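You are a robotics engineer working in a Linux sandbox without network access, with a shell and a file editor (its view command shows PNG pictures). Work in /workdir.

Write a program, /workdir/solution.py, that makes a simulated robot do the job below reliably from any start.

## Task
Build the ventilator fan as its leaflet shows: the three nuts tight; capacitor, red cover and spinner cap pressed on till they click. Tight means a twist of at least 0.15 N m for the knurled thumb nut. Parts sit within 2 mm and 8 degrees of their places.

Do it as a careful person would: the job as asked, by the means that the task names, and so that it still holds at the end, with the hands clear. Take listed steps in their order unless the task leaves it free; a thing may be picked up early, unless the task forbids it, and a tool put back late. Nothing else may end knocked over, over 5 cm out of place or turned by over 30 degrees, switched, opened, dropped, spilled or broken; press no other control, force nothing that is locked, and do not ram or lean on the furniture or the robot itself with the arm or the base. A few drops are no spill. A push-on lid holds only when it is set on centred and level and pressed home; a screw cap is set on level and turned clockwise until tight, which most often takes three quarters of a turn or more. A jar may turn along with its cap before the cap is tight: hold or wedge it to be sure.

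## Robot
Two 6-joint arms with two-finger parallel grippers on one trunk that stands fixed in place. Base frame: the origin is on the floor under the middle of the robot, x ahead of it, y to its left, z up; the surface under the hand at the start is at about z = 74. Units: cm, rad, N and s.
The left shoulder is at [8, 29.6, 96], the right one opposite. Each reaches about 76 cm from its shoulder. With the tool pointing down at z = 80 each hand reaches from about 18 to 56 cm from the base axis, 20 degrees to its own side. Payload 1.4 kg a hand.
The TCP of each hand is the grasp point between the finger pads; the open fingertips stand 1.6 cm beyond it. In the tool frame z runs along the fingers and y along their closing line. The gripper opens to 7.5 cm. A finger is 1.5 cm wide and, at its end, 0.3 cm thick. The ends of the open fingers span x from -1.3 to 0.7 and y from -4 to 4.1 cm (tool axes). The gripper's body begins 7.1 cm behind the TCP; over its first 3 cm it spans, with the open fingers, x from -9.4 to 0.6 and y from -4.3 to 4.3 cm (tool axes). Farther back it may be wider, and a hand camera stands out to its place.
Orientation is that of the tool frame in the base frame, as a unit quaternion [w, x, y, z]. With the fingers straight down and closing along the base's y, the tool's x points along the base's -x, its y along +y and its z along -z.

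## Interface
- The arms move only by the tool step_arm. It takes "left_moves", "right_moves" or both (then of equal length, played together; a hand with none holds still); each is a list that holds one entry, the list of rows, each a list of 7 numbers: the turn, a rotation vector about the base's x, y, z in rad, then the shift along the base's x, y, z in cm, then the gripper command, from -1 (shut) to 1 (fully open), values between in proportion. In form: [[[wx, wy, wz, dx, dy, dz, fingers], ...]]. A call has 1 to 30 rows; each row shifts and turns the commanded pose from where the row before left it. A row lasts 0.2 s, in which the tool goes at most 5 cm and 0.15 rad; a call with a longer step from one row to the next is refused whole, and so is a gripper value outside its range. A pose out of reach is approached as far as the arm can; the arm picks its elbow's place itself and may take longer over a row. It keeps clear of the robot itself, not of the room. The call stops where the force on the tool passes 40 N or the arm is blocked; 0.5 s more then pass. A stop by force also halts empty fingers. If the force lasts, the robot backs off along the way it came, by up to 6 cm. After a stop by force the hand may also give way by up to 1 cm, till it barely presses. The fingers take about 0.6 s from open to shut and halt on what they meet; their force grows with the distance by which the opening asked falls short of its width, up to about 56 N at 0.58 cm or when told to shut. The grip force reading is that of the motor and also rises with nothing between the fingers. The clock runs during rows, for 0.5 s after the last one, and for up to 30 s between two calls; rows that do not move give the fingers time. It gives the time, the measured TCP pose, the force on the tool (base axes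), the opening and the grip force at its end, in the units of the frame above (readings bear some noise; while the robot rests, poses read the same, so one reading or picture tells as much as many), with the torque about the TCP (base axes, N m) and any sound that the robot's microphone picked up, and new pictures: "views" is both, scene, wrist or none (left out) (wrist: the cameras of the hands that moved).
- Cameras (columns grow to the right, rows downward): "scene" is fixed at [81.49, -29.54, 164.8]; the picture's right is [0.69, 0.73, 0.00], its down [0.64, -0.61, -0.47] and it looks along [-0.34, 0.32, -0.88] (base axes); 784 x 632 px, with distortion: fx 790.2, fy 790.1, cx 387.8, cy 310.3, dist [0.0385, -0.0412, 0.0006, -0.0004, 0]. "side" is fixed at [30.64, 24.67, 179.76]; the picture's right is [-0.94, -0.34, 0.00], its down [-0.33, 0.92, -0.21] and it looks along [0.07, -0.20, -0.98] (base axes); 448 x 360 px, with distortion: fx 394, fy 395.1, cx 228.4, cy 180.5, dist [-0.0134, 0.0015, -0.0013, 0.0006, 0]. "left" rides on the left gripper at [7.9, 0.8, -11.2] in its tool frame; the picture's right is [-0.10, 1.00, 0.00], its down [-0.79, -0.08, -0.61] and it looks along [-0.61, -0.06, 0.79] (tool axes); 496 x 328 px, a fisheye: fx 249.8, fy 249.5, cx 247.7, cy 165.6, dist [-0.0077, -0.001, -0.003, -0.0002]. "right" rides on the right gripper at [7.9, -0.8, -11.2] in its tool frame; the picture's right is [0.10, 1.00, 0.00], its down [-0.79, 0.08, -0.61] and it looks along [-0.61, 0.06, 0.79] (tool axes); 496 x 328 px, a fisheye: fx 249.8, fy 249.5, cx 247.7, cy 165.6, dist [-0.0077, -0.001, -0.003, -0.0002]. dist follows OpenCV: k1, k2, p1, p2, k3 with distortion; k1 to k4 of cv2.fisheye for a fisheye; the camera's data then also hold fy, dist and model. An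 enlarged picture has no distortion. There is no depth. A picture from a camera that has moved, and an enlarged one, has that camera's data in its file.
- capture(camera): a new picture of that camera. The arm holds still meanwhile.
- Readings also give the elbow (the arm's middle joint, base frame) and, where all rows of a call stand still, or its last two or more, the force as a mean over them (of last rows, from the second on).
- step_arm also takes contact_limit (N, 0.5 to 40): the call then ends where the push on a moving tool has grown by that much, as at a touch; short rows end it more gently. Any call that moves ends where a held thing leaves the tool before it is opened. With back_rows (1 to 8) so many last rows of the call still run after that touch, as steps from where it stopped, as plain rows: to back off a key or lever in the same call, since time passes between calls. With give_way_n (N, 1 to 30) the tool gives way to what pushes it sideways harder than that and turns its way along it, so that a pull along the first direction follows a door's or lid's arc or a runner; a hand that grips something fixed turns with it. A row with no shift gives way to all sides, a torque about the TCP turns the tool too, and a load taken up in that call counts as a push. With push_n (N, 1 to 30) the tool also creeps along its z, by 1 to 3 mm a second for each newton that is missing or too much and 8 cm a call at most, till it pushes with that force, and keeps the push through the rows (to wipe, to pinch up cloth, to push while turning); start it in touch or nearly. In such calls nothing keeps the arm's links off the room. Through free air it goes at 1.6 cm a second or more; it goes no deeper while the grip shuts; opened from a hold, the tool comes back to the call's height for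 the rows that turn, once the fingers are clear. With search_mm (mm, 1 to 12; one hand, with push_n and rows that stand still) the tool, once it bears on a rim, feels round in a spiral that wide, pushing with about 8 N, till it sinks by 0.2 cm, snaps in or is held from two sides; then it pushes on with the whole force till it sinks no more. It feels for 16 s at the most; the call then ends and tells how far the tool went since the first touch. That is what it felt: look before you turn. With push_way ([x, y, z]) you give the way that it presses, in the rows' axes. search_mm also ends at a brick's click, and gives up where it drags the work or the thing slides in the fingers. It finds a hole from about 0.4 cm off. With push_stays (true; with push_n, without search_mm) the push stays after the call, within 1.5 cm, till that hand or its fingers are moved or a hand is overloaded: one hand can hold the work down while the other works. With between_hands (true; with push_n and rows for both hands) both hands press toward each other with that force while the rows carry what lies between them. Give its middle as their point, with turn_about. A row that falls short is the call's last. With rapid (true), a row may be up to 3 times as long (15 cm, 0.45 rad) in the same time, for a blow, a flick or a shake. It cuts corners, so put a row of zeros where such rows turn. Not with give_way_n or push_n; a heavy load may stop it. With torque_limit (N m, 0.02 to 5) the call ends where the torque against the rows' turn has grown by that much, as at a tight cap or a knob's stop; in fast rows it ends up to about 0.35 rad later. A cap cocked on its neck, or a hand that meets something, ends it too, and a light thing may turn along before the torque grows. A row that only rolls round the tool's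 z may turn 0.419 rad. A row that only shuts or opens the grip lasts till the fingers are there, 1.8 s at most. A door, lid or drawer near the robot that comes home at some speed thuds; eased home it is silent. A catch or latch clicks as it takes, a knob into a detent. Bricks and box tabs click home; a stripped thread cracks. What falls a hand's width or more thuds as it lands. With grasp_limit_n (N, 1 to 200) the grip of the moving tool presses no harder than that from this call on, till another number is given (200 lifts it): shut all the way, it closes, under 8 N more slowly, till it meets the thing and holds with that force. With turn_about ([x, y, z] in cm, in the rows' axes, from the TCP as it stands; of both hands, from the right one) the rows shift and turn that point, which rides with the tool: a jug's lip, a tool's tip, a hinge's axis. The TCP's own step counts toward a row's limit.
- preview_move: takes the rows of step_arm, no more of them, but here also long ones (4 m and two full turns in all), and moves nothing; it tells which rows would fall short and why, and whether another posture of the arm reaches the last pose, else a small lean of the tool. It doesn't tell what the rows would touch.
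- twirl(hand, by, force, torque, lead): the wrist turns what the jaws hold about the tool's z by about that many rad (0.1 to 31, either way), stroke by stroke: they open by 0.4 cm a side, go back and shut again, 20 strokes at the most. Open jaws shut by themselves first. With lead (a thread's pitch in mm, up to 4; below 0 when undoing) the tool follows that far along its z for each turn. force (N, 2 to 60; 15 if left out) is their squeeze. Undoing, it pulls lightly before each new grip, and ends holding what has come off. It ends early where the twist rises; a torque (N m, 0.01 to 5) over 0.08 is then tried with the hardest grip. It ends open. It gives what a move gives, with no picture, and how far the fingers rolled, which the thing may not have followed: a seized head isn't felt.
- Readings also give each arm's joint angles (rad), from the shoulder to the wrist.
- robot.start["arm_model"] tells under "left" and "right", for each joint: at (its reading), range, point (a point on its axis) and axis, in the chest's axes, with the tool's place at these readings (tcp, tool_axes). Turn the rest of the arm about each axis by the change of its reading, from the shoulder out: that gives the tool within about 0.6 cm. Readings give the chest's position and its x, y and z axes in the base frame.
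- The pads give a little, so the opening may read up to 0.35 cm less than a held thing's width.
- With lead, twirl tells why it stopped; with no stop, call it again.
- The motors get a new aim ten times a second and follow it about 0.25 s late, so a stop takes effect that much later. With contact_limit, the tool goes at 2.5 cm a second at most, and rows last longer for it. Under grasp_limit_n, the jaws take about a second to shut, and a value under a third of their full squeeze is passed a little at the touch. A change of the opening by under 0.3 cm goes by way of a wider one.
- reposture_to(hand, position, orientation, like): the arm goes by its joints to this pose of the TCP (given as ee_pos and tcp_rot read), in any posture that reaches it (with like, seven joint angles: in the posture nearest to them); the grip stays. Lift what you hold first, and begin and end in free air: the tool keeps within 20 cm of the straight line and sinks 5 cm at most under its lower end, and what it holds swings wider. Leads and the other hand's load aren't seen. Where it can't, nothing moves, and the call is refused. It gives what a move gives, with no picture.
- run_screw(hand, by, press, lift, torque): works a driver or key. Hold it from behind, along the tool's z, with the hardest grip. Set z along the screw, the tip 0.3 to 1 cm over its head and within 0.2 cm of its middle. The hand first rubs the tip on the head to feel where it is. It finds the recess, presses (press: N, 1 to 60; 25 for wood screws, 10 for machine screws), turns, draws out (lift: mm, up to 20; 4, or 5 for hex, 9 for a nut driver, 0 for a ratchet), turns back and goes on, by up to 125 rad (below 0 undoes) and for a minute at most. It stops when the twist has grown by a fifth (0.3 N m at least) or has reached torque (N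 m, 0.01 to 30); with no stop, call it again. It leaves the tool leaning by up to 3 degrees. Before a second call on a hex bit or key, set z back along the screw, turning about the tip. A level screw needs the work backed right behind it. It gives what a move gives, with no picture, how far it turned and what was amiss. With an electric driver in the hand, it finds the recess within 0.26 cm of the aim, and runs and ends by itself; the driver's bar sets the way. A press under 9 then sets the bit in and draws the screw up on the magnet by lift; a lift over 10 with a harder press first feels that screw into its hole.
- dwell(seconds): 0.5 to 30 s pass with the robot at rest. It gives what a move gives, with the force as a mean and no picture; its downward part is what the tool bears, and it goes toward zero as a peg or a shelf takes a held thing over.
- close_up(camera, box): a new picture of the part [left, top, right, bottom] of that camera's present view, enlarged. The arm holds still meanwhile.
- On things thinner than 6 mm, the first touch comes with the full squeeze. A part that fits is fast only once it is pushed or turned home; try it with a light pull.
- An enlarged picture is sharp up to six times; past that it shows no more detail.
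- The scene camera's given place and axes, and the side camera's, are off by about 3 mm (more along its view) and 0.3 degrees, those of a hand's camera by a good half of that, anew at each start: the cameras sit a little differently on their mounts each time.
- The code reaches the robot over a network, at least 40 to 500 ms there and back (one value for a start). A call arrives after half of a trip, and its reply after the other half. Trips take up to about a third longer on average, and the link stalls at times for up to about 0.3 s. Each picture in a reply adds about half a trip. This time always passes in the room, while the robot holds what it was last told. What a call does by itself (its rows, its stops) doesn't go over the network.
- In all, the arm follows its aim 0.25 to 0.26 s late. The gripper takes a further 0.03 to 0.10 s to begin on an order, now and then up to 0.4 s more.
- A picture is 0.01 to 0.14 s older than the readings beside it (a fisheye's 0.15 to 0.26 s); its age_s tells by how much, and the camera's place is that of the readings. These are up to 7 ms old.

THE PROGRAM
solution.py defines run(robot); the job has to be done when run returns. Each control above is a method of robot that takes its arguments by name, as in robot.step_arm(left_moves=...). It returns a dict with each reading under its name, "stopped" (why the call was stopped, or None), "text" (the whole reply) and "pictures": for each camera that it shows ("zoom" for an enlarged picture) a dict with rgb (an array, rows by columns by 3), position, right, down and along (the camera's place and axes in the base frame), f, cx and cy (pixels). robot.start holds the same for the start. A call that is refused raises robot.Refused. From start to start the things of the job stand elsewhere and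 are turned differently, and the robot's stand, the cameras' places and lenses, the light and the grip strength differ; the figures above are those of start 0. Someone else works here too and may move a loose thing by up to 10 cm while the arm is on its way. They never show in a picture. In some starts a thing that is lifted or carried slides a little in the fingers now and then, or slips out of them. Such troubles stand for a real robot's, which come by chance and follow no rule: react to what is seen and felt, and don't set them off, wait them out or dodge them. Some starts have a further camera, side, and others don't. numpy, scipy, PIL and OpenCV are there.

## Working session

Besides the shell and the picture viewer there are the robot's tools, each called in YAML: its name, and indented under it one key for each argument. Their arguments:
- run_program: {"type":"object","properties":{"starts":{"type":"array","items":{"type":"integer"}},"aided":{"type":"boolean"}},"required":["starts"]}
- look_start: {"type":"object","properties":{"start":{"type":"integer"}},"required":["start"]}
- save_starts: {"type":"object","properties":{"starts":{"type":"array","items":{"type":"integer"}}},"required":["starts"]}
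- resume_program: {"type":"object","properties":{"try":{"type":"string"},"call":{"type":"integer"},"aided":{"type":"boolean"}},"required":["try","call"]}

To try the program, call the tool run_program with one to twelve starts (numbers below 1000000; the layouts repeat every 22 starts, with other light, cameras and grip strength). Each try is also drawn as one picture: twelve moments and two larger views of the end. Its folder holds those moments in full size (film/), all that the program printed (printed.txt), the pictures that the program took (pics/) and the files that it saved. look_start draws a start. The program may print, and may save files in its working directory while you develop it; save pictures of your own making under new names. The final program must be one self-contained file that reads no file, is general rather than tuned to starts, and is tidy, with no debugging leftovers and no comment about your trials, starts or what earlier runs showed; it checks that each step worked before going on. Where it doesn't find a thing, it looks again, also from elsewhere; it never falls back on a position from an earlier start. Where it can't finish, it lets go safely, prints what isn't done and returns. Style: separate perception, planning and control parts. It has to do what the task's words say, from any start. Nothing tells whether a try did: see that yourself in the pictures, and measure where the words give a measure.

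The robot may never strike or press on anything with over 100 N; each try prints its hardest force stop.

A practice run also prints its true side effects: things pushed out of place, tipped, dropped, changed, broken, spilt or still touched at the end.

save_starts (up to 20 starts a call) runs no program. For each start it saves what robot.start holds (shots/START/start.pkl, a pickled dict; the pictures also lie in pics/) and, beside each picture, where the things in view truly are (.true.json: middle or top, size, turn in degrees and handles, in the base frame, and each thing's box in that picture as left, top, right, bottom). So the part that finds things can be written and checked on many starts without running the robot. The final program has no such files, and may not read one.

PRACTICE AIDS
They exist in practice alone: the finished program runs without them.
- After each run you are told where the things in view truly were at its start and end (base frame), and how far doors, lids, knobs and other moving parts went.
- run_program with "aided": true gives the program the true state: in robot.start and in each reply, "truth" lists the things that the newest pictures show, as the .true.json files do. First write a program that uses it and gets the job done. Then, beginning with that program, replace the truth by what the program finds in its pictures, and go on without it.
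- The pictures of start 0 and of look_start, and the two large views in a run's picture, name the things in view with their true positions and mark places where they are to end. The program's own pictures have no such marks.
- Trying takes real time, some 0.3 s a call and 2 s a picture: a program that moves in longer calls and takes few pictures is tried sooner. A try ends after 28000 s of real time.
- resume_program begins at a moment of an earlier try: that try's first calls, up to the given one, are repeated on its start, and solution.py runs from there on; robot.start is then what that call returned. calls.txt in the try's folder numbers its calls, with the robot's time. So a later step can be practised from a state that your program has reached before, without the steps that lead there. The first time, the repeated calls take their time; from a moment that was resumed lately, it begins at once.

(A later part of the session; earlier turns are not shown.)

View /workdir/v/a.jpg

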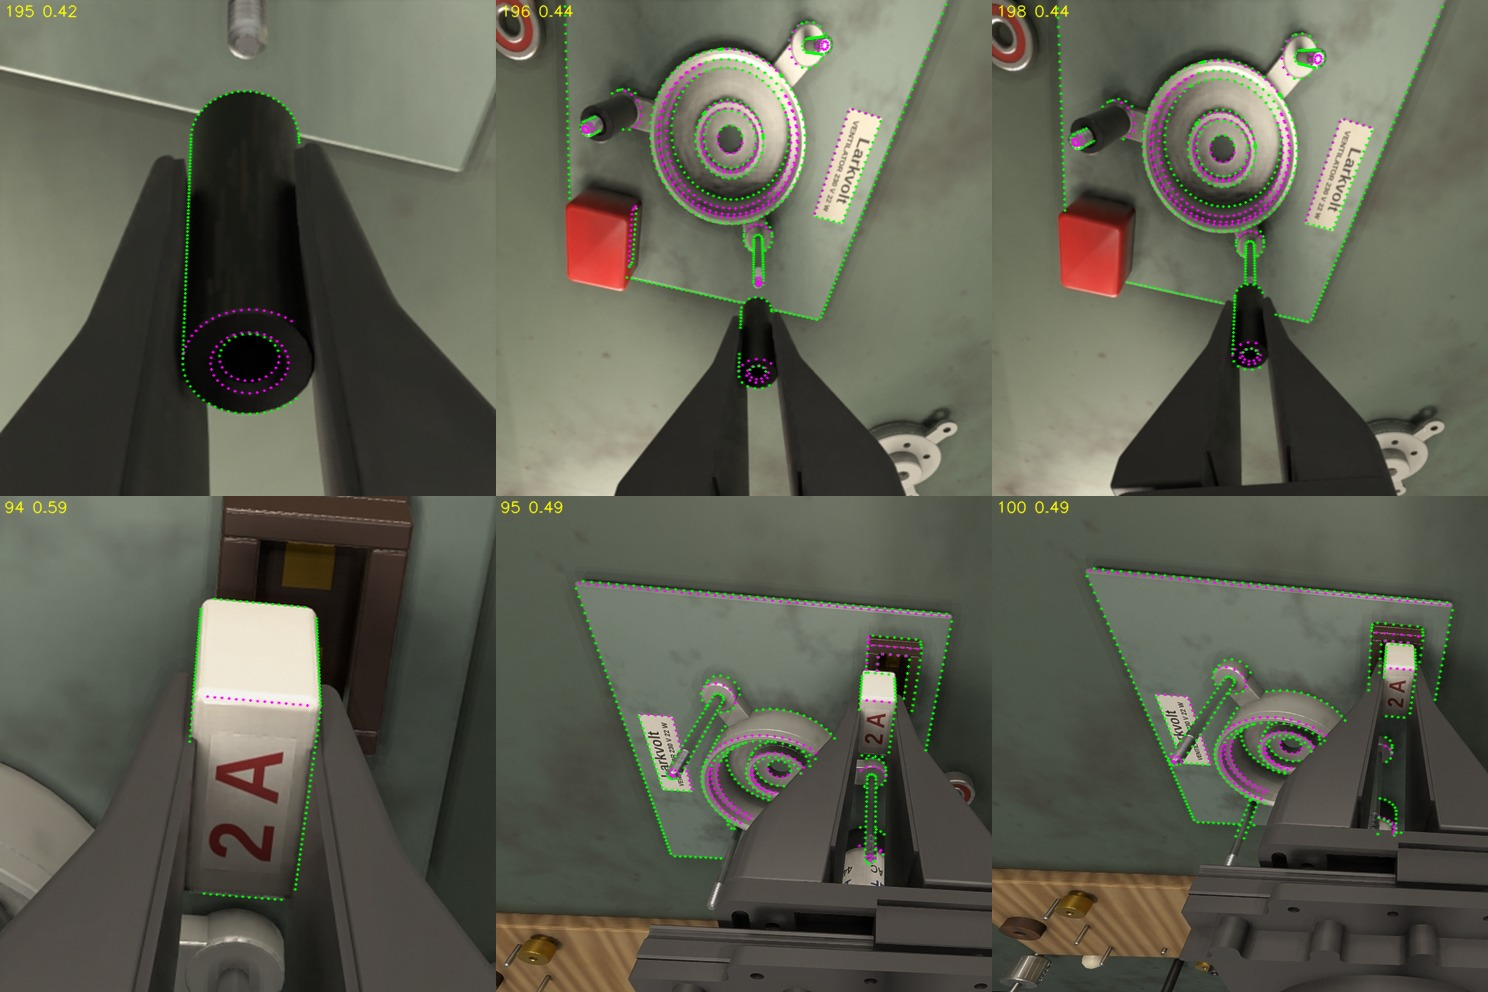

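```bash
cd /workdir; ls; wc -l src/*.py dev/*.py; cat build.sh
```

```text
__pycache__
build.sh
dev
pics
runs
shots
solution.py
src
start0
v
  106 src/a_geometry.py
  201 src/b_solids.py
   86 src/c_robot.py
  156 src/d_parts.py
  187 src/e_fitting.py
  129 src/f_calibration.py
  257 src/h_planning.py
  141 src/i_arm.py
  272 src/j_job.py
   53 dev/bundle.py
    8 dev/calls.py
   17 dev/data.py
   48 dev/exp.py
   35 dev/kin.py
   20 dev/lib.py
   59 dev/meas.py
   70 dev/trace.py
   43 dev/util.py
 1888 total
#!/bin/bash
# usage: build.sh [extra dev files...]
cd /workdir; cat src/*.py "$@" | python -c "import sys;print(sys.stdin.read().rstrip())" > solution.py; python -m py_compile solution.py && wc -l solution.py
```

```bash
cd /workdir; cat src/a_geometry.py src/b_solids.py src/c_robot.py
```

```text
"""Builds the ventilator fan that the leaflet shows.

Units are cm, rad, N and s. A pose is a 4 x 4 matrix. The file has four parts: models of the
robot and the things, perception, planning, and control.
"""
import functools
import itertools

import cv2
import numpy as np
from scipy.spatial import ConvexHull
from scipy.spatial.transform import Rotation

cv2.setNumThreads(1)

# ======================================================================================
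# Geometry
# ======================================================================================

TABLE = 74.0
EX, EY, EZ = np.eye(3)


def rot(vector):
    return cv2.Rodrigues(np.asarray(vector, float))[0]


def rotvec(matrix):
    skew = 0.5 * np.array([matrix[2, 1] - matrix[1, 2], matrix[0, 2] - matrix[2, 0], matrix[1, 0] - matrix[0, 1]])
    cosine = (np.trace(matrix[:3, :3]) - 1) / 2
    if cosine < -0.9:
        return Rotation.from_matrix(matrix[:3, :3]).as_rotvec()
    return unit(skew) * np.arctan2(norm(skew), cosine)


def pose(turn=None, place=(0, 0, 0)):
    result = np.eye(4)
    if turn is not None:
        result[:3, :3] = turn
    result[:3, 3] = place
    return result


def upright(x, y, z, yaw=0.0):
    return pose(rot([0, 0, yaw]), (x, y, z))


def inverse(at):
    return pose(at[:3, :3].T, -at[:3, :3].T @ at[:3, 3])


def carry(at, points):
    return np.asarray(points, float) @ at[:3, :3].T + at[:3, 3]


def shifted(at, shift):
    return pose(at[:3, :3], at[:3, 3] + shift)


def turned(at, vector, about):
    turn = rot(vector)
    return pose(turn @ at[:3, :3], about + turn @ (at[:3, 3] - about))


def nudged(at, offset):
    """A pose after a shift and a turn about its own origin, six numbers in the outer axes."""
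    return pose(rot(offset[3:]) @ at[:3, :3], at[:3, 3] + offset[:3])


def offset_between(start, end):
    return np.concatenate([end[:3, 3] - start[:3, 3], rotvec(end[:3, :3] @ start[:3, :3].T)])


def spread_of(shifts, turns, axes=np.eye(3), pivot=np.zeros(3)):
    """The covariance of a pose that may shift along the axes and turn about a point beside its origin."""
    slopes = np.block([[axes, np.cross(pivot, axes.T).T], [np.zeros((3, 3)), axes]])
    return slopes * np.square(np.concatenate([np.broadcast_to(v, 3) for v in (shifts, turns)])) @ slopes.T


def norm(vector):
    return np.sqrt(np.square(vector).sum(-1))


def unit(vector):
    vector = np.asarray(vector, float)
    return vector / np.maximum(norm(vector), 1e-12)[..., None]


def wrap(angle, period=2 * np.pi):
    return (angle + period / 2) % period - period / 2


def yaw_of(at):
    return np.arctan2(at[1, 0] - at[0, 1], at[0, 0] + at[1, 1])


def swing(start, end):
    """The least turn that takes one unit vector to another, as a rotation vector."""
    axis = np.cross(start, end)
    return unit(axis) * np.arctan2(norm(axis), start @ end)


def angle_between(first, second):
    return np.arctan2(norm(np.cross(first, second)), first @ second)


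# ======================================================================================
# Solids: they give the edges that a camera sees, ray hits and distances
# ======================================================================================

def strung(corners, spacing):
    """Points along the line through some corners."""
    return np.vstack([np.linspace(a, b, 1 + int(norm(b - a) / spacing), endpoint=False)
                      for a, b in itertools.pairwise(corners)])


class Lathe:
    """A solid of revolution about a vertical axis. The profile (r, z) runs anticlockwise."""

    def __init__(self, profile, colour, x=0.0, y=0.0, smooth=(), blind=(), weight=1.0):
        self.profile = np.array(profile, float)
        self.colours = [colour] * len(profile) if isinstance(colour, str) else list(colour)
        self.origin = np.array([x, y, 0.0])
        self.smooth, self.blind, self.weight = set(smooth), set(blind), weight
        self.steps = np.roll(self.profile, -1, 0) - self.profile
        self.normals = unit(self.steps[:, ::-1] * [1, -1])
        (self.bore, self.low), (self.radius, self.high) = self.profile.min(0), self.profile.max(0)
        self.middle = self.origin + EZ * (self.low + self.high) / 2
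        self.reach = np.hypot(self.radius, (self.high - self.low) / 2)

    def edges(self, eye, spacing):
        eye = eye - self.origin
        for k, (r, z) in enumerate(self.profile):
            if r < 0.05 or k in self.blind:
                continue
            angles = np.linspace(0, 2 * np.pi, max(10, int(2 * np.pi * r / spacing)), endpoint=False)
            out = np.stack([np.cos(angles), np.sin(angles), 0 * angles], 1)
            points = out * r + EZ * z
            sight = eye - points
            before, after = (((out * n[0] + EZ * n[1]) * sight).sum(1) > 0
                             for n in (self.normals[k - 1], self.normals[k]))
            weights = np.where(before != after, 1.0, 0.0 if k in self.smooth else 0.5 * before)
            yield points + self.origin, np.cross(EZ, out), weights * self.weight
        across, bearing = np.hypot(*eye[:2]), np.arctan2(eye[1], eye[0])
        for (r, z), step, normal in zip(self.profile, self.steps, self.normals):
            if normal[0] < 0.3:
                continue
            cosine = (normal[0] * r + normal[1] * (z - eye[2])) / (normal[0] * max(across, 1e-6))
            count = int(norm(step) / spacing + 0.5)
            if abs(cosine) >= 1 or not count:
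                continue
            along = (np.arange(count)[:, None] + 0.5) / count
            for angle in (bearing + np.arccos(cosine), bearing - np.arccos(cosine)):
                out = np.array([np.cos(angle), np.sin(angle), 0])
                way = out * step[0] + EZ * step[1]
                yield (self.origin + out * r + EZ * z + along * way, np.tile(unit(way), (count, 1)),
                       np.full(count, self.weight))

    def cast(self, eye, rays):
        """Distance along each unit ray to its first hit, and the index of the face hit."""
        eye = eye - self.origin
        (r, z), (dr, dz) = self.profile.T, self.steps.T
        flat = np.abs(dz) < 1e-6
        slope = dr / np.where(flat, 1, dz)
        base, rise = r + slope * (eye[2] - z), rays[:, 2:]
        square, mixed = (rays[:, :2] ** 2).sum(1)[:, None], (rays[:, :2] @ eye[:2])[:, None]
        a, b, c = square - (slope * rise) ** 2, mixed - base * slope * rise, eye[:2] @ eye[:2] - base ** 2
        with np.errstate(all="ignore"):
            root = np.sqrt(b * b - a * c)
            best = np.full(a.shape, np.inf)
            for t in ((-b - root) / a, (-b + root) / a):
                part = (eye[2] + t * rise - z) / dz
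                best = np.where(~flat & (t > 0) & (part >= 0) & (part <= 1) & (t < best), t, best)
            t = (z - eye[2]) / rise
            part = (np.sqrt(square * t * t + 2 * mixed * t + eye[:2] @ eye[:2]) - r) / dr
            best = np.where(flat & (t > 0) & (part >= 0) & (part <= 1), t, best)
        return best.min(1), best.argmin(1)

    def distance(self, points):
        points = points - self.origin
        r = np.hypot(points[..., 0], points[..., 1])
        across = np.maximum(r - self.radius, self.bore - r) if self.bore > 1.0 else r - self.radius
        along = np.maximum(self.low - points[..., 2], points[..., 2] - self.high)
        return np.where((across > 0) & (along > 0), np.hypot(across, along), np.maximum(across, along))

    def outline(self):
        angles = np.linspace(0, 2 * np.pi, 16, endpoint=False)
        ring = np.stack([np.cos(angles), np.sin(angles), 0 * angles], 1)
        return np.vstack([self.origin + ring * r + EZ * z for r, z in self.profile])

    def cloud(self):
        """Points on the surface, close enough together to tell when a finger meets it."""
        rings = []
        for r, _, z in strung(np.insert(np.vstack([self.profile, self.profile[:1]]), 1, 0, axis=1), 0.5):
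            angles = np.linspace(0, 2 * np.pi, max(6, int(2 * np.pi * r / 0.4)), endpoint=False)
            rings.append(self.origin + np.stack([r * np.cos(angles), r * np.sin(angles), z + 0 * angles], 1))
        return np.vstack(rings)


class Hull:
    """A convex solid given by its corners. It hides and blocks, but shows no edges."""

    def __init__(self, corners, colour="dark"):
        self.corners = np.array(corners, float)
        self.planes = np.unique(ConvexHull(self.corners).equations.round(6), axis=0)
        self.colours = [colour] * len(self.planes)
        self.middle = (self.corners.min(0) + self.corners.max(0)) / 2
        self.reach = norm(self.corners - self.middle).max()

    def edges(self, eye, spacing):
        return []

    def cast(self, eye, rays):
        rate = rays @ self.planes[:, :3].T
        with np.errstate(all="ignore"):
            t = -(self.planes[:, :3] @ eye + self.planes[:, 3]) / np.where(rate == 0, 1e-12, rate)
        entries = np.where(rate < 0, t, -np.inf)
        entry, leave = entries.max(1), np.where(rate >= 0, t, np.inf).min(1)
        return np.where((entry < leave) & (entry > 0), entry, np.inf), entries.argmax(1)

    def distance(self, points):
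        return (points @ self.planes[:, :3].T + self.planes[:, 3]).max(-1)

    def outline(self):
        return self.corners


class Box(Hull):
    """A box with rounded edges."""

    def __init__(self, size, middle, colour="dark", yaw=0.0, bevel=0.0, weight=1.0):
        self.half, self.at = np.array(size) / 2.0, upright(*middle, yaw)
        self.bevel, self.weight = bevel, weight
        signs = np.array(list(itertools.product((-1, 1), repeat=3)))
        super().__init__(carry(self.at, signs * (self.half - 0.6 * bevel)), colour)

    def edges(self, eye, spacing):
        eye, core, axes = carry(inverse(self.at), eye), self.half - self.bevel, np.eye(3)
        for k, first, second in itertools.product(range(3), (-1, 1), (-1, 1)):
            faces = axes[(k + 1) % 3] * first, axes[(k + 2) % 3] * second
            corner = (faces[0] + faces[1]) * core
            seen = [face @ (eye - corner) > self.bevel for face in faces]
            count = int(2 * core[k] / spacing + 0.5)
            if not any(seen) or not count or not self.weight:
                continue
            out = unit(faces[0] + faces[1])
            if not all(seen):
                side = unit(np.cross(axes[k], eye - corner))
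                out = side * np.sign(side @ out)
            along = (2 * np.arange(count)[:, None] + 1) / count - 1
            points = corner + out * self.bevel + along * core[k] * axes[k]
            yield (carry(self.at, points), np.tile(self.at[:3, k], (count, 1)),
                   np.full(count, self.weight * (0.4 if all(seen) else 1.0)))

    def distance(self, points):
        over = np.abs((points - self.at[:3, 3]) @ self.at[:3, :3]) - self.half
        return norm(np.maximum(over, 0)) + np.minimum(over.max(-1), 0)

    def cloud(self):
        return strung(self.corners[[0, 1, 3, 2, 0, 4, 5, 1, 5, 7, 3, 7, 6, 2, 6, 4]], 0.4)


class Sheet(Hull):
    """A thin sheet given by its outline."""

    def __init__(self, loop, colour):
        self.loop = np.array(loop, float)
        super().__init__(np.vstack([self.loop - 0.03 * EZ, self.loop + 0.03 * EZ]), colour)

    def edges(self, eye, spacing):
        for start, end in zip(self.loop, self.loop[1:]):
            count = max(1, int(norm(end - start) / spacing + 0.5))
            along = (np.arange(count)[:, None] + 0.5) / count
            yield start + along * (end - start), np.tile(unit(end - start), (count, 1)), np.full(count, 0.5)

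    def cloud(self):
        return strung(self.loop, 0.4)


class Body:
    """Solids at a pose."""

    def __init__(self, solids, at=None):
        self.solids, self.at = solids, np.eye(4) if at is None else at

    def cast(self, eye, rays):
        """Distance along each unit ray to its first hit, and the colour there."""
        eye, rays = carry(inverse(self.at), eye), rays @ self.at[:3, :3]
        nearest, colours = np.full(len(rays), np.inf), np.full(len(rays), "", object)
        for solid in self.solids:
            away = solid.middle - eye
            near = np.flatnonzero(away @ away - (rays @ away) ** 2 < solid.reach ** 2)
            if len(near):
                t, face = solid.cast(eye, rays[near])
                first = t < nearest[near]
                nearest[near[first]] = t[first]
                colours[near[first]] = np.array(solid.colours, object)[face[first]]
        return nearest, colours

    def distance(self, points):
        points = (points - self.at[:3, 3]) @ self.at[:3, :3]
        return np.min([solid.distance(points) for solid in self.solids], 0)

    def outline(self):
        return carry(self.at, np.vstack([solid.outline() for solid in self.solids]))


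# ======================================================================================
# Models: the arms and their grippers
# ======================================================================================

SIDES = {"left": 1.0, "right": -1.0}
LOWEST = np.array([-2.583, -1.535, 0.3, -1.535, 0.035, -2.059])
HIGHEST = np.array([3.019, 2.059, 3.054, 1.535, 3.106, 2.059])
UPPER_ARM, FOREARM, WRIST, HAND = 26.4, np.array([24.5, 0, 6.0]), 7.4, np.array([4.4, 0, 16.63])
DOWN = np.diag([-1.0, 1, -1])
FINGERTIP, WIDEST = 1.6, 7.5


def tool_turn(heading, tilt=0.0):
    """Fingers that close level and lean from straight down toward a heading."""
    return rot([0, 0, heading]) @ rot([0, -tilt, 0]) @ DOWN


class Linkage:
    """The six joints of one arm."""

    def __init__(self, side, chest):
        self.sign = SIDES[side]
        self.base = np.array(chest) + [6, 30 * self.sign, 0]

    def chain(self, q):
        """The tool's pose, and a point on each joint's axis."""
        swivel = rot([0, 0, -self.sign * q[0]])
        shoulder = self.base + 2 * swivel[:, 0]
        elbow = shoulder + swivel @ [UPPER_ARM * np.sin(q[1]), 0, UPPER_ARM * np.cos(q[1])]
        wrist = elbow + swivel @ rot([0, q[1] + q[2] - np.pi / 2, 0]) @ FOREARM
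        turn = swivel @ rot([0, q[1] + q[2] + q[3] - np.pi, 0])
        knuckle = wrist - WRIST * turn[:, 2]
        turn = turn @ rot([self.sign * (q[4] - np.pi / 2), 0, 0]) @ rot([0, 0, self.sign * q[5]]) @ DOWN
        return pose(turn, knuckle + turn @ HAND), np.array([self.base, shoulder, elbow, wrist, knuckle])

    def tool(self, q):
        return self.chain(q)[0]

    def joints(self, tool):
        """The joint angles for a pose of the tool, whatever their limits; None if it is too far."""
        x, y, z = tool[:3, 3] - tool[:3, :3] @ HAND - self.base
        swivel = np.arctan2(y, x)
        turn = rot([0, 0, -swivel]) @ tool[:3, :3] @ DOWN
        pitch, roll = np.arctan2(turn[0, 2], turn[2, 2]), np.arctan2(turn[1, 0], turn[1, 1])
        lean = -np.arcsin(np.clip(turn[1, 2], -1, 1))
        out, up, lower = np.hypot(x, y) - 2 + WRIST * np.sin(pitch), z + WRIST * np.cos(pitch), norm(FOREARM)
        cosine = (out ** 2 + up ** 2 - UPPER_ARM ** 2 - lower ** 2) / (2 * UPPER_ARM * lower)
        if abs(cosine) > 1:
            return None
        bend = np.arccos(cosine)
        shoulder = np.arctan2(out, up) - np.arctan2(lower * np.sin(bend), UPPER_ARM + lower * cosine)
        elbow = bend + np.arctan2(FOREARM[2], FOREARM[0])
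        return np.array([-self.sign * swivel, shoulder, elbow, pitch - shoulder - elbow + np.pi,
                         np.pi / 2 + self.sign * lean, self.sign * roll])

    def loads(self, q):
        """Roughly the torques of the arm's own weight on its three level joints, in N m."""
        tool, points = self.chain(q)
        out = unit(points[1] - points[0])
        masses = np.array([points[2], points[3], (points[4] + tool[:3, 3]) / 2]) @ out
        return np.array([0.1 * (masses[k:] - points[k + 1] @ out).sum() for k in range(3)])


def limit_margin(q):
    return min((q - LOWEST).min(), (HIGHEST - q).min())


FINGER_SECTIONS = [(FINGERTIP, -0.55, 0.22), (-1.1, -3.2, 0.65), (-3.9, -6.0, 2.1), (-5.0, -9.4, 2.8),
                   (-6.6, -9.4, 2.8)]
PALM = [Box((10.2, 9.2, 2.4), (-4.5, 0, -7.8), weight=0), Box((7, 6, 14), (-5, 0, -16), weight=0)]
CAMERA_MOUNT = [Box((10, 2, 1.2), (3.5, 0, -12.2), weight=0),
                Hull([(x, y, z) for x, z in ((8.9, -10.4), (6.9, -12), (10.4, -12.4), (8.4, -13.9)) for y in (-2, 2)])]


@functools.cache
def finger_solids(tenths):
    """Both fingers at an opening in mm; each section gives z, the least x and the thickness."""
    return [Hull([(x, side * (tenths / 20 + y), z) for z, least, thickness in pair
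                  for x in (least, 0.6) for y in (0, thickness)])
            for pair in itertools.pairwise(FINGER_SECTIONS) for side in (-1, 1)]


def gripper_body(tool, opening):
    return Body(finger_solids(round(10 * opening)) + PALM, tool)
```

```bash
cd /workdir; cat src/d_parts.py src/e_fitting.py
```

```text
# ======================================================================================
# Models: the fan's parts. Each has its origin in the middle of its underside
# ======================================================================================

STUDS = [4.8 * np.array([np.cos(a), np.sin(a)]) for a in np.radians([-90, 30, 150])]
CLIP, HOLDER = (-6.2, -4.8), (5.8, -5.2)


def sleeve(bore, radius, low, high, colour, x=0.0, y=0.0, chamfer=0.0, **options):
    profile = [(bore, low), (radius, low), (radius, high), (bore, high)]
    if chamfer:
        profile[2:] = [(radius, high), (bore + chamfer, high), (bore, high - chamfer)]
    return Lathe(profile, colour, x, y, **options)


def ears(low, high, bore, colour):
    solids = []
    for x, y in STUDS:
        solids.append(sleeve(bore, 0.75, low, high, colour, x, y))
        solids.append(Box((1.2, 1.1, high - low), (0.8 * x, 0.8 * y, (low + high) / 2), colour,
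                          np.arctan2(y, x), weight=0))
    return solids


class Kind:
    """What all things of one sort share.

    period is the turn about z after which they look the same (0 for any turn). bands are the places
    for the fingers: the width there, and from which height to which.
    """

    def __init__(self, name, solids, period=0.0, bands=(), two_ended=False):
        self.name, self.solids, self.period, self.bands, self.two_ended = name, solids, period, bands, two_ended
        self.outline = Body(solids).outline()
        self.height, self.radius = self.outline[:, 2].max(), norm(self.outline[:, :2]).max()
        self.middle = EZ * self.height / 2
        self.cloud = np.vstack([solid.cloud() for solid in solids])


FRAME = Kind("frame", [
    Box((17, 15, 0.3), (0, 0, 0.55), "plate", bevel=0.08),
    Box((5.0, 1.6, 0.01), (0, 5.83, 0.705), "white"),
    Lathe([(2.75, 0.7), (3.34, 0.7), (3.34, 2.85), (3.03, 2.85), (3.03, 2.4), (2.75, 2.4)], "grey", blind=[0]),
    sleeve(1.54, 2.75, 0.7, 0.9, "grey", blind=[0, 1]),
    Lathe([(1.21, 0.7), (1.54, 0.7), (1.54, 1.79), (1.29, 1.79), (1.21, 1.71)], "grey", blind=[0, 1]),
    sleeve(0.58, 1.21, 0.7, 1.2, "grey", blind=[0, 1]),
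    sleeve(1.28, 1.53, 0.7, 2.1, "black", *CLIP, chamfer=0.13),
    Box((3.18, 2.2, 0.97), (*HOLDER, 1.185), "brown", bevel=0.03),
    Box((2.48, 1.3, 0.01), (*HOLDER, 1.675), "brown"),
    *ears(0.7, 1.4, 0.0, "grey"),
    *(Lathe([(0, 1.4), (0.22, 1.4), (0.22, 6.55), (0.1, 6.7), (0, 6.7)], "steel", *stud) for stud in STUDS),
    sleeve(0, 0.5, 0, 0.4, "grey", weight=0),
], 2 * np.pi, [(6.7, 1.3, 2.85)])
BOARD = Kind("board", [
    Box((27.05, 16.25, 1.2), (0, 0, 0.6), "wood", bevel=0.1),
    sleeve(0.48, 1.58, 1.2, 2.05, "brown", 10.5),
    *(sleeve(0, 0.2, 1.2, 2.7, "steel", 5.1, y) for y in (-5.4, 0, 5.4)),
    *(sleeve(0, 0.22, 1.2, 1.7, "steel", *at) for at in ((-5.7, -5.4), (-5.7, 0), (-5.7, 5.4), (-0.3, 5.4))),
], 2 * np.pi)
CAPACITOR = Kind("capacitor", [
    Lathe([(0, 0), (1.26, 0), (1.26, 4.83), (1.12, 5.0), (0, 5.0)], "white"),
], bands=[(2.5, 2.2, 4.8)])
FUSE = Kind("fuse carrier", [Box((2.4, 1.2, 2.0), (0, 0, 1.0), "white", bevel=0.1)], np.pi, [((2.4, 1.2), 0.85, 2.0)])
COVER = Kind("red cover", [Box((3.9, 2.9, 3.1), (0, 0, 1.55), "red", bevel=0.25)], np.pi, [((3.9, 2.9), 1.0, 2.9)])
TUBE = Kind("tube", [sleeve(0.27, 0.6, 0, 4.0, "black", chamfer=0.08)], bands=[(1.2, 1.5, 4.0)], two_ended=True)
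BEARING = Kind("bearing", [
    Lathe([(0.42, 0), (0.6, 0), (0.95, 0), (1.2, 0), (1.2, 0.75), (1.15, 0.8), (0.95, 0.8), (0.6, 0.8), (0.47, 0.8),
           (0.42, 0.75)], ["steel", "red", "steel", "steel", "steel", "steel", "red", "steel", "steel", "steel"]),
], bands=[(2.4, 0.3, 0.8)], two_ended=True)
STATOR = Kind("stator", [
    sleeve(1.75, 3.0, 0.78, 3.02, "iron"),
    Lathe([(1.9, 3.05), (2.6, 3.05), (2.61, 3.44), (2.5, 3.7), (2.25, 3.8), (2.0, 3.7), (1.89, 3.44)], "copper",
          smooth=range(7), blind=[0, 1]),
    sleeve(1.9, 2.6, 0, 0.75, "copper", weight=0),
], bands=[(6.0, 1.6, 3.0)], two_ended=True)
ROTOR = Kind("rotor", [
    sleeve(0, 0.39, 0, 1.5, "steel", blind=[2]),
    sleeve(0, 1.63, 1.5, 3.65, "steel"),
    sleeve(0, 0.39, 3.65, 6.6, "steel"),
    Lathe([(0, 6.6), (0.29, 6.6), (0.29, 9.9), (0.2, 10), (0, 10)], "steel"),
], bands=[(0.78, 4.9, 6.5), (0.58, 7.0, 9.8)])
SPACER = Kind("nylon spacer", [sleeve(0.42, 0.75, 0, 1.0, "white", chamfer=0.06)], bands=[(1.5, 0.25, 1.0)],
              two_ended=True)
SHIELD = Kind("end shield", [
    sleeve(1.2, 3.35, 0, 1.57, "grey", blind=[0, 3]),
    sleeve(0.57, 1.58, 1.57, 2.75, "grey", blind=[0]),
    *ears(1.25, 1.6, 0.28, "grey"),
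], 2 * np.pi / 3, [(3.16, 1.8, 2.75)])
NUT = Kind("nut", [
    Lathe([(0.26, 0), (0.7, 0), (0.7, 0.42), (1.09, 0.42), (1.09, 1.4), (0.26, 1.4)], "brass"),
], bands=[(2.2, 0.45, 1.4)])
COLLAR = Kind("collar", [sleeve(0.315, 0.9, 0, 0.9, "orange", chamfer=0.05)], bands=[(1.8, 0.2, 0.9)], two_ended=True)
BLADE = [(1.3, -0.58, 0.25), (3.73, -1.73, 0.25), (4.95, -2.12, 0.25), (5.83, -1.6, 0.25), (6.2, 0, 0.7),
         (5.83, 1.6, 1.15), (4.95, 2.12, 1.15), (3.73, 1.73, 1.15), (1.3, 0.58, 1.15)]
PROPELLER = Kind("propeller", [
    Lathe([(0.31, 0), (1.49, 0), (1.49, 2.12), (1.41, 2.2), (0.31, 2.2)], "teal"),
    *(Sheet(carry(upright(0, 0, 0, k * 2 * np.pi / 5), BLADE), "teal") for k in range(5)),
], 2 * np.pi / 5, [(3.0, 1.35, 2.2)])
CAP = Kind("spinner cap", [
    Lathe([(0, 0), (1.1, 0), (1.1, 1.1), (0.89, 1.55), (0.18, 1.98), (0, 1.98)], "white", smooth=[2, 3, 4]),
], bands=[(2.2, 0.25, 1.1)])


class Thing(Body):
    """One thing in the room. error is how far off its place may be; fitted are the parts that it bears."""

    def __init__(self, kind, at, error=0.4):
        super().__init__(kind.solids, at)
        self.kind, self.error, self.fitted = kind, error, []

    @property
    def middle(self):
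        return carry(self.at, self.kind.middle)

    @property
    def tilt(self):
        return angle_between(self.at[:3, 2], EZ)

    def outline(self):
        return carry(self.at, self.kind.outline)


class Step:
    """A part's place on the frame.

    gates are its heights where it meets what guides it in. lean is how far the hand may lean, short how
    far over its seat the fingers must leave it, and rim the opening at which they can press on its top.
    """

    def __init__(self, kind, place, gates, rim, period=0.0, lean=0.0, short=0.0, on_shaft=False, clicks=False):
        self.kind, self.place, self.gates = kind, pose(None, place), [gate - place[2] for gate in gates]
        self.rim, self.period, self.lean, self.short = rim, period, lean, short
        self.on_shaft, self.clicks = on_shaft, clicks
        self.thing = None


def leaflet():
    foot, tip = 0.95, 10.95
    return [
        Step(CAPACITOR, (*CLIP, 0.8), [2.1], 0.6, clicks=True),
        Step(FUSE, (*HOLDER, 1.1), [1.67], 0.2, np.pi),
        Step(COVER, (*HOLDER, 0.7), [3.1, 1.67], 1.0, np.pi, clicks=True),
        *(Step(TUBE, (*stud, 1.4), [6.65], 0.7) for stud in STUDS),
        Step(BEARING, (0, 0, 1.2), [1.79], 1.5, short=0.28),
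        Step(STATOR, (0, 0, 1.62), [2.85, 2.07], 4.3),
        Step(ROTOR, (0, 0, foot), [5.4, 3.7], 1.4, lean=0.9),
        Step(SPACER, (0, 0, foot + 3.65), [tip], 1.0, on_shaft=True),
        Step(BEARING, (0, 0, foot + 4.65), [tip], 1.5, on_shaft=True),
        Step(SHIELD, (0, 0, 4.15), [tip, 5.42], 2.0, 2 * np.pi / 3),
        *(Step(NUT, (*stud, 5.75), [6.65], 1.2) for stud in STUDS),
        Step(COLLAR, (0, 0, foot + 6.6), [tip], 1.0, on_shaft=True),
        Step(PROPELLER, (0, 0, foot + 7.5), [tip], 1.6, on_shaft=True),
        Step(CAP, (0, 0, foot + 9.7), [tip], 0.2, on_shaft=True, clicks=True),
    ]


# ======================================================================================
# Perception: pictures, and models fitted to their edges
# ======================================================================================

class View:
    """An undistorted picture and the pose of its camera (x right, y down, z along the view)."""

    def __init__(self, picture, at=None):
        self.rgb, self.f = picture["rgb"], picture["f"]
        self.centre = np.array([picture["cx"], picture["cy"]])
        self.size = np.array(self.rgb.shape[1::-1])
        self.at = camera_pose(picture) if at is None else at
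        self.tensors = {}

    @property
    def eye(self):
        return self.at[:3, 3]

    def project(self, points):
        local = (np.asarray(points, float) - self.eye) @ self.at[:3, :3]
        return self.f * local[..., :2] / np.maximum(local[..., 2:], 1e-3) + self.centre

    def rays(self, pixels):
        flat = (np.asarray(pixels, float) - self.centre) / self.f
        return unit(flat @ self.at[:3, :2].T + self.at[:3, 2])

    def at_height(self, pixels, z):
        rays = self.rays(pixels)
        return self.eye + rays * ((z - self.eye[2]) / rays[..., 2:])

    def shows(self, pixels, margin=3):
        return ((pixels >= margin) & (pixels < self.size - 1 - margin)).all(-1)

    def scale(self, point):
        """Pixels for each cm at a point."""
        return self.f / max((point - self.eye) @ self.at[:3, 2], 1.0)

    def tensor(self, blur):
        """The structure tensor of the colour gradients, and the brightness around."""
        if blur not in self.tensors:
            image = cv2.GaussianBlur(self.rgb.astype(np.float32), (0, 0), blur)
            grey = cv2.transform(image, np.full((1, 3), 1 / 3))
            image = cv2.transform(image, 1.8 * np.eye(3) - 0.8 / 3)
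            gx, gy = (cv2.Sobel(image, cv2.CV_32F, *d, scale=blur / 8) for d in ((1, 0), (0, 1)))
            products = [cv2.transform(p, np.full((1, 3), 1 / 3)) for p in (gx * gx, gx * gy, gy * gy)]
            self.tensors[blur] = cv2.merge(products + [cv2.GaussianBlur(grey, (0, 0), 2 * blur) + 24])
        return self.tensors[blur]

    def edge_strength(self, pixels, normals, blur):
        """The step in colour across the normals, and its worth from 0 to 1.

        pixels has one row of places for each normal.
        """
        pixels = pixels.astype(np.float32)
        xx, xy, yy, level = cv2.split(cv2.remap(self.tensor(blur), pixels, None, cv2.INTER_LINEAR))
        nx, ny = normals.astype(np.float32).T[..., None]
        across = xx * nx * nx + 2 * xy * nx * ny + yy * ny * ny
        step = np.sqrt(np.maximum(across - 4 * (xx + yy - across), 0))
        return step, step / (step + 0.07 * level + 1e-6)


def camera_pose(picture):
    axes = np.column_stack([picture["right"], picture["down"], picture["along"]])
    return pose(Rotation.from_matrix(axes).as_matrix(), picture["position"])


class Edges:
    """Points on the edges of a body that one view shows, in the body's own frame."""

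    def __init__(self, view, body, others=(), pitch=6.0):
        self.view = view
        spacing = pitch / view.scale(body.at[:3, 3])
        eye = carry(inverse(body.at), view.eye)
        found = [edge for solid in body.solids for edge in solid.edges(eye, spacing)]
        points, tangents, weights = (np.concatenate(column) for column in zip(*found))
        keep = weights > 0
        points, tangents, weights = points[keep], tangents[keep], weights[keep]
        world = carry(body.at, points)
        rays, lengths = unit(world - view.eye), norm(world - view.eye)
        keep = body.cast(view.eye, rays)[0] > lengths - 0.12
        whole = weights[keep].sum()
        keep &= view.shows(view.project(world))
        for other in others:
            keep[keep] = other.cast(view.eye, rays[keep])[0] > lengths[keep] - 0.12
        self.points, self.tangents, self.weights = points[keep], tangents[keep], weights[keep]
        self.share = self.weights.sum() / max(whole, 1e-9)

    def in_picture(self, at):
        world = carry(at, self.points)
        pixels = self.view.project(world)
        along = unit(self.view.project(world + 0.01 * self.tangents @ at[:3, :3].T) - pixels)
        return world, pixels, along[:, ::-1] * [1, -1]

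    def match(self, at, reach):
        """For each point the offset to the likeliest edge along its normal, and that edge's worth."""
        world, pixels, normals = self.in_picture(at)
        blur = 0.9 if reach < 5 else 1.6
        stride = max(1.0, reach / 8)
        offsets = np.arange(-int(2 * reach / stride) - 1, int(2 * reach / stride) + 2) * stride
        step, worth = self.view.edge_strength(pixels[:, None] + offsets[:, None] * normals[:, None], normals, blur)
        before, here, after = step[:, :-2], step[:, 1:-1], step[:, 2:]
        worth = worth[:, 1:-1] * ((here >= before) & (here > after))
        best = (worth * np.exp(-0.5 * (offsets[1:-1] / reach) ** 2)).argmax(1)
        pick = np.arange(len(best)), best
        bend = np.minimum(before[pick] - 2 * here[pick] + after[pick], -1e-9)
        fraction = np.clip(0.5 * (before[pick] - after[pick]) / bend, -0.5, 0.5)
        return world, normals, offsets[1:-1][best] + stride * fraction, worth[pick]

    def score(self, at, tolerance=1.5):
        """From 0 to 1: how well the picture bears the edges out."""
        if not len(self.points):
            return 0.0
        _, _, offsets, worth = self.match(at, tolerance)
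        return float((self.weights * worth * np.exp(-0.5 * (offsets / tolerance) ** 2)).sum() / self.weights.sum())

    def best_shifts(self, at, reach, count=1):
        """The shifts in the picture, up to reach pixels, at which the edges fit best."""
        _, pixels, normals = self.in_picture(at)
        some = slice(None, None, max(1, len(pixels) // 160))
        pixels, normals, weights = pixels[some], normals[some], self.weights[some]
        steps = np.arange(-int(reach / 3), int(reach / 3) + 1) * 3.0
        shifts = np.stack(np.meshgrid(steps, steps), -1).reshape(-1, 2)
        scores = weights @ self.view.edge_strength(pixels[:, None] + shifts, normals, 1.6)[1] / weights.sum()
        found = []
        for _ in range(count):
            best = scores.argmax()
            found.append((scores[best], shifts[best]))
            scores[norm(shifts - shifts[best]) < 8] = -1
        return found


class Fit:
    def __init__(self, at, score, share, spread):
        self.at, self.score, self.share, self.spread = at, score, share, spread


def fit_pose(views, body, prior, spread, others=(), reach=8.0):
    """Moves a body till its edges lie on those of the pictures, staying as near the prior as its spread asks."""
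    at, stiffness = body.at, np.linalg.inv(spread)
    system = stiffness
    reaches = [r for r in reach * 0.7 ** np.arange(12) if r > 1.6] + [1.5, 1.5]
    for step, radius in enumerate(reaches):
        if step in (0, len(reaches) // 2):
            edges = [Edges(view, Body(body.solids, at), others) for view in views]
            edges = [e for e in edges if len(e.points) > 5]
            if not edges:
                return Fit(at, 0.0, 0.0, spread)
        rows, offsets, weights = [], [], []
        for e in edges:
            world, normals, offset, worth = e.match(at, radius)
            local = (world - e.view.eye) @ e.view.at[:3, :3]
            depth = local[:, 2:]
            slope = np.hstack([normals, -(normals * local[:, :2]).sum(1, keepdims=True) / depth])
            slope = slope * e.view.f / depth @ e.view.at[:3, :3].T
            rows.append(np.hstack([slope, np.cross(world - at[:3, 3], slope)]))
            offsets.append(offset)
            weights.append(e.weights * worth ** 2)
        rows, offsets, weights = np.vstack(rows), np.concatenate(offsets), np.concatenate(weights)
        away, move = offset_between(prior, at), np.zeros(6)
        for _ in range(4):
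            trust = weights / (1 + ((offsets - rows @ move) / (0.6 * radius)) ** 2) ** 2 / (2 + radius ** 2)
            system = rows.T * trust @ rows + stiffness
            move = np.linalg.solve(system, rows.T @ (trust * offsets) - stiffness @ away)
        at = nudged(at, move)
    total = sum(e.weights.sum() for e in edges)
    score = sum(e.score(at) * e.weights.sum() for e in edges) / total
    return Fit(at, score, max(e.share for e in edges), np.linalg.inv(system))


def search_pose(views, body, spread, others=(), tries=3):
    """As fit_pose, for a body that may appear many pixels off in the first view."""
    view, prior = views[0], body.at
    edges = Edges(view, body, others)
    if len(edges.points) < 8:
        return Fit(prior, 0.0, 0.0, spread)
    middle = carry(prior, edges.points.mean(0))
    slopes = np.hstack([np.eye(3), np.cross(np.eye(3), middle - prior[:3, 3]).T])
    slopes = np.column_stack([view.project(middle + 0.01 * step) - view.project(middle) for step in slopes.T]) / 0.01
    in_picture = slopes @ spread @ slopes.T
    reach = np.clip(3 * np.sqrt(np.linalg.eigvalsh(in_picture)[-1]), 9, 130)
    fits = []
    for _, shift in edges.best_shifts(prior, reach, tries):
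        start = nudged(prior, spread @ slopes.T @ np.linalg.solve(in_picture, shift))
        fits.append(fit_pose(views, Body(body.solids, start), prior, spread, others))
    return max(fits, key=lambda fit: fit.score * min(1, fit.share / edges.share))
```

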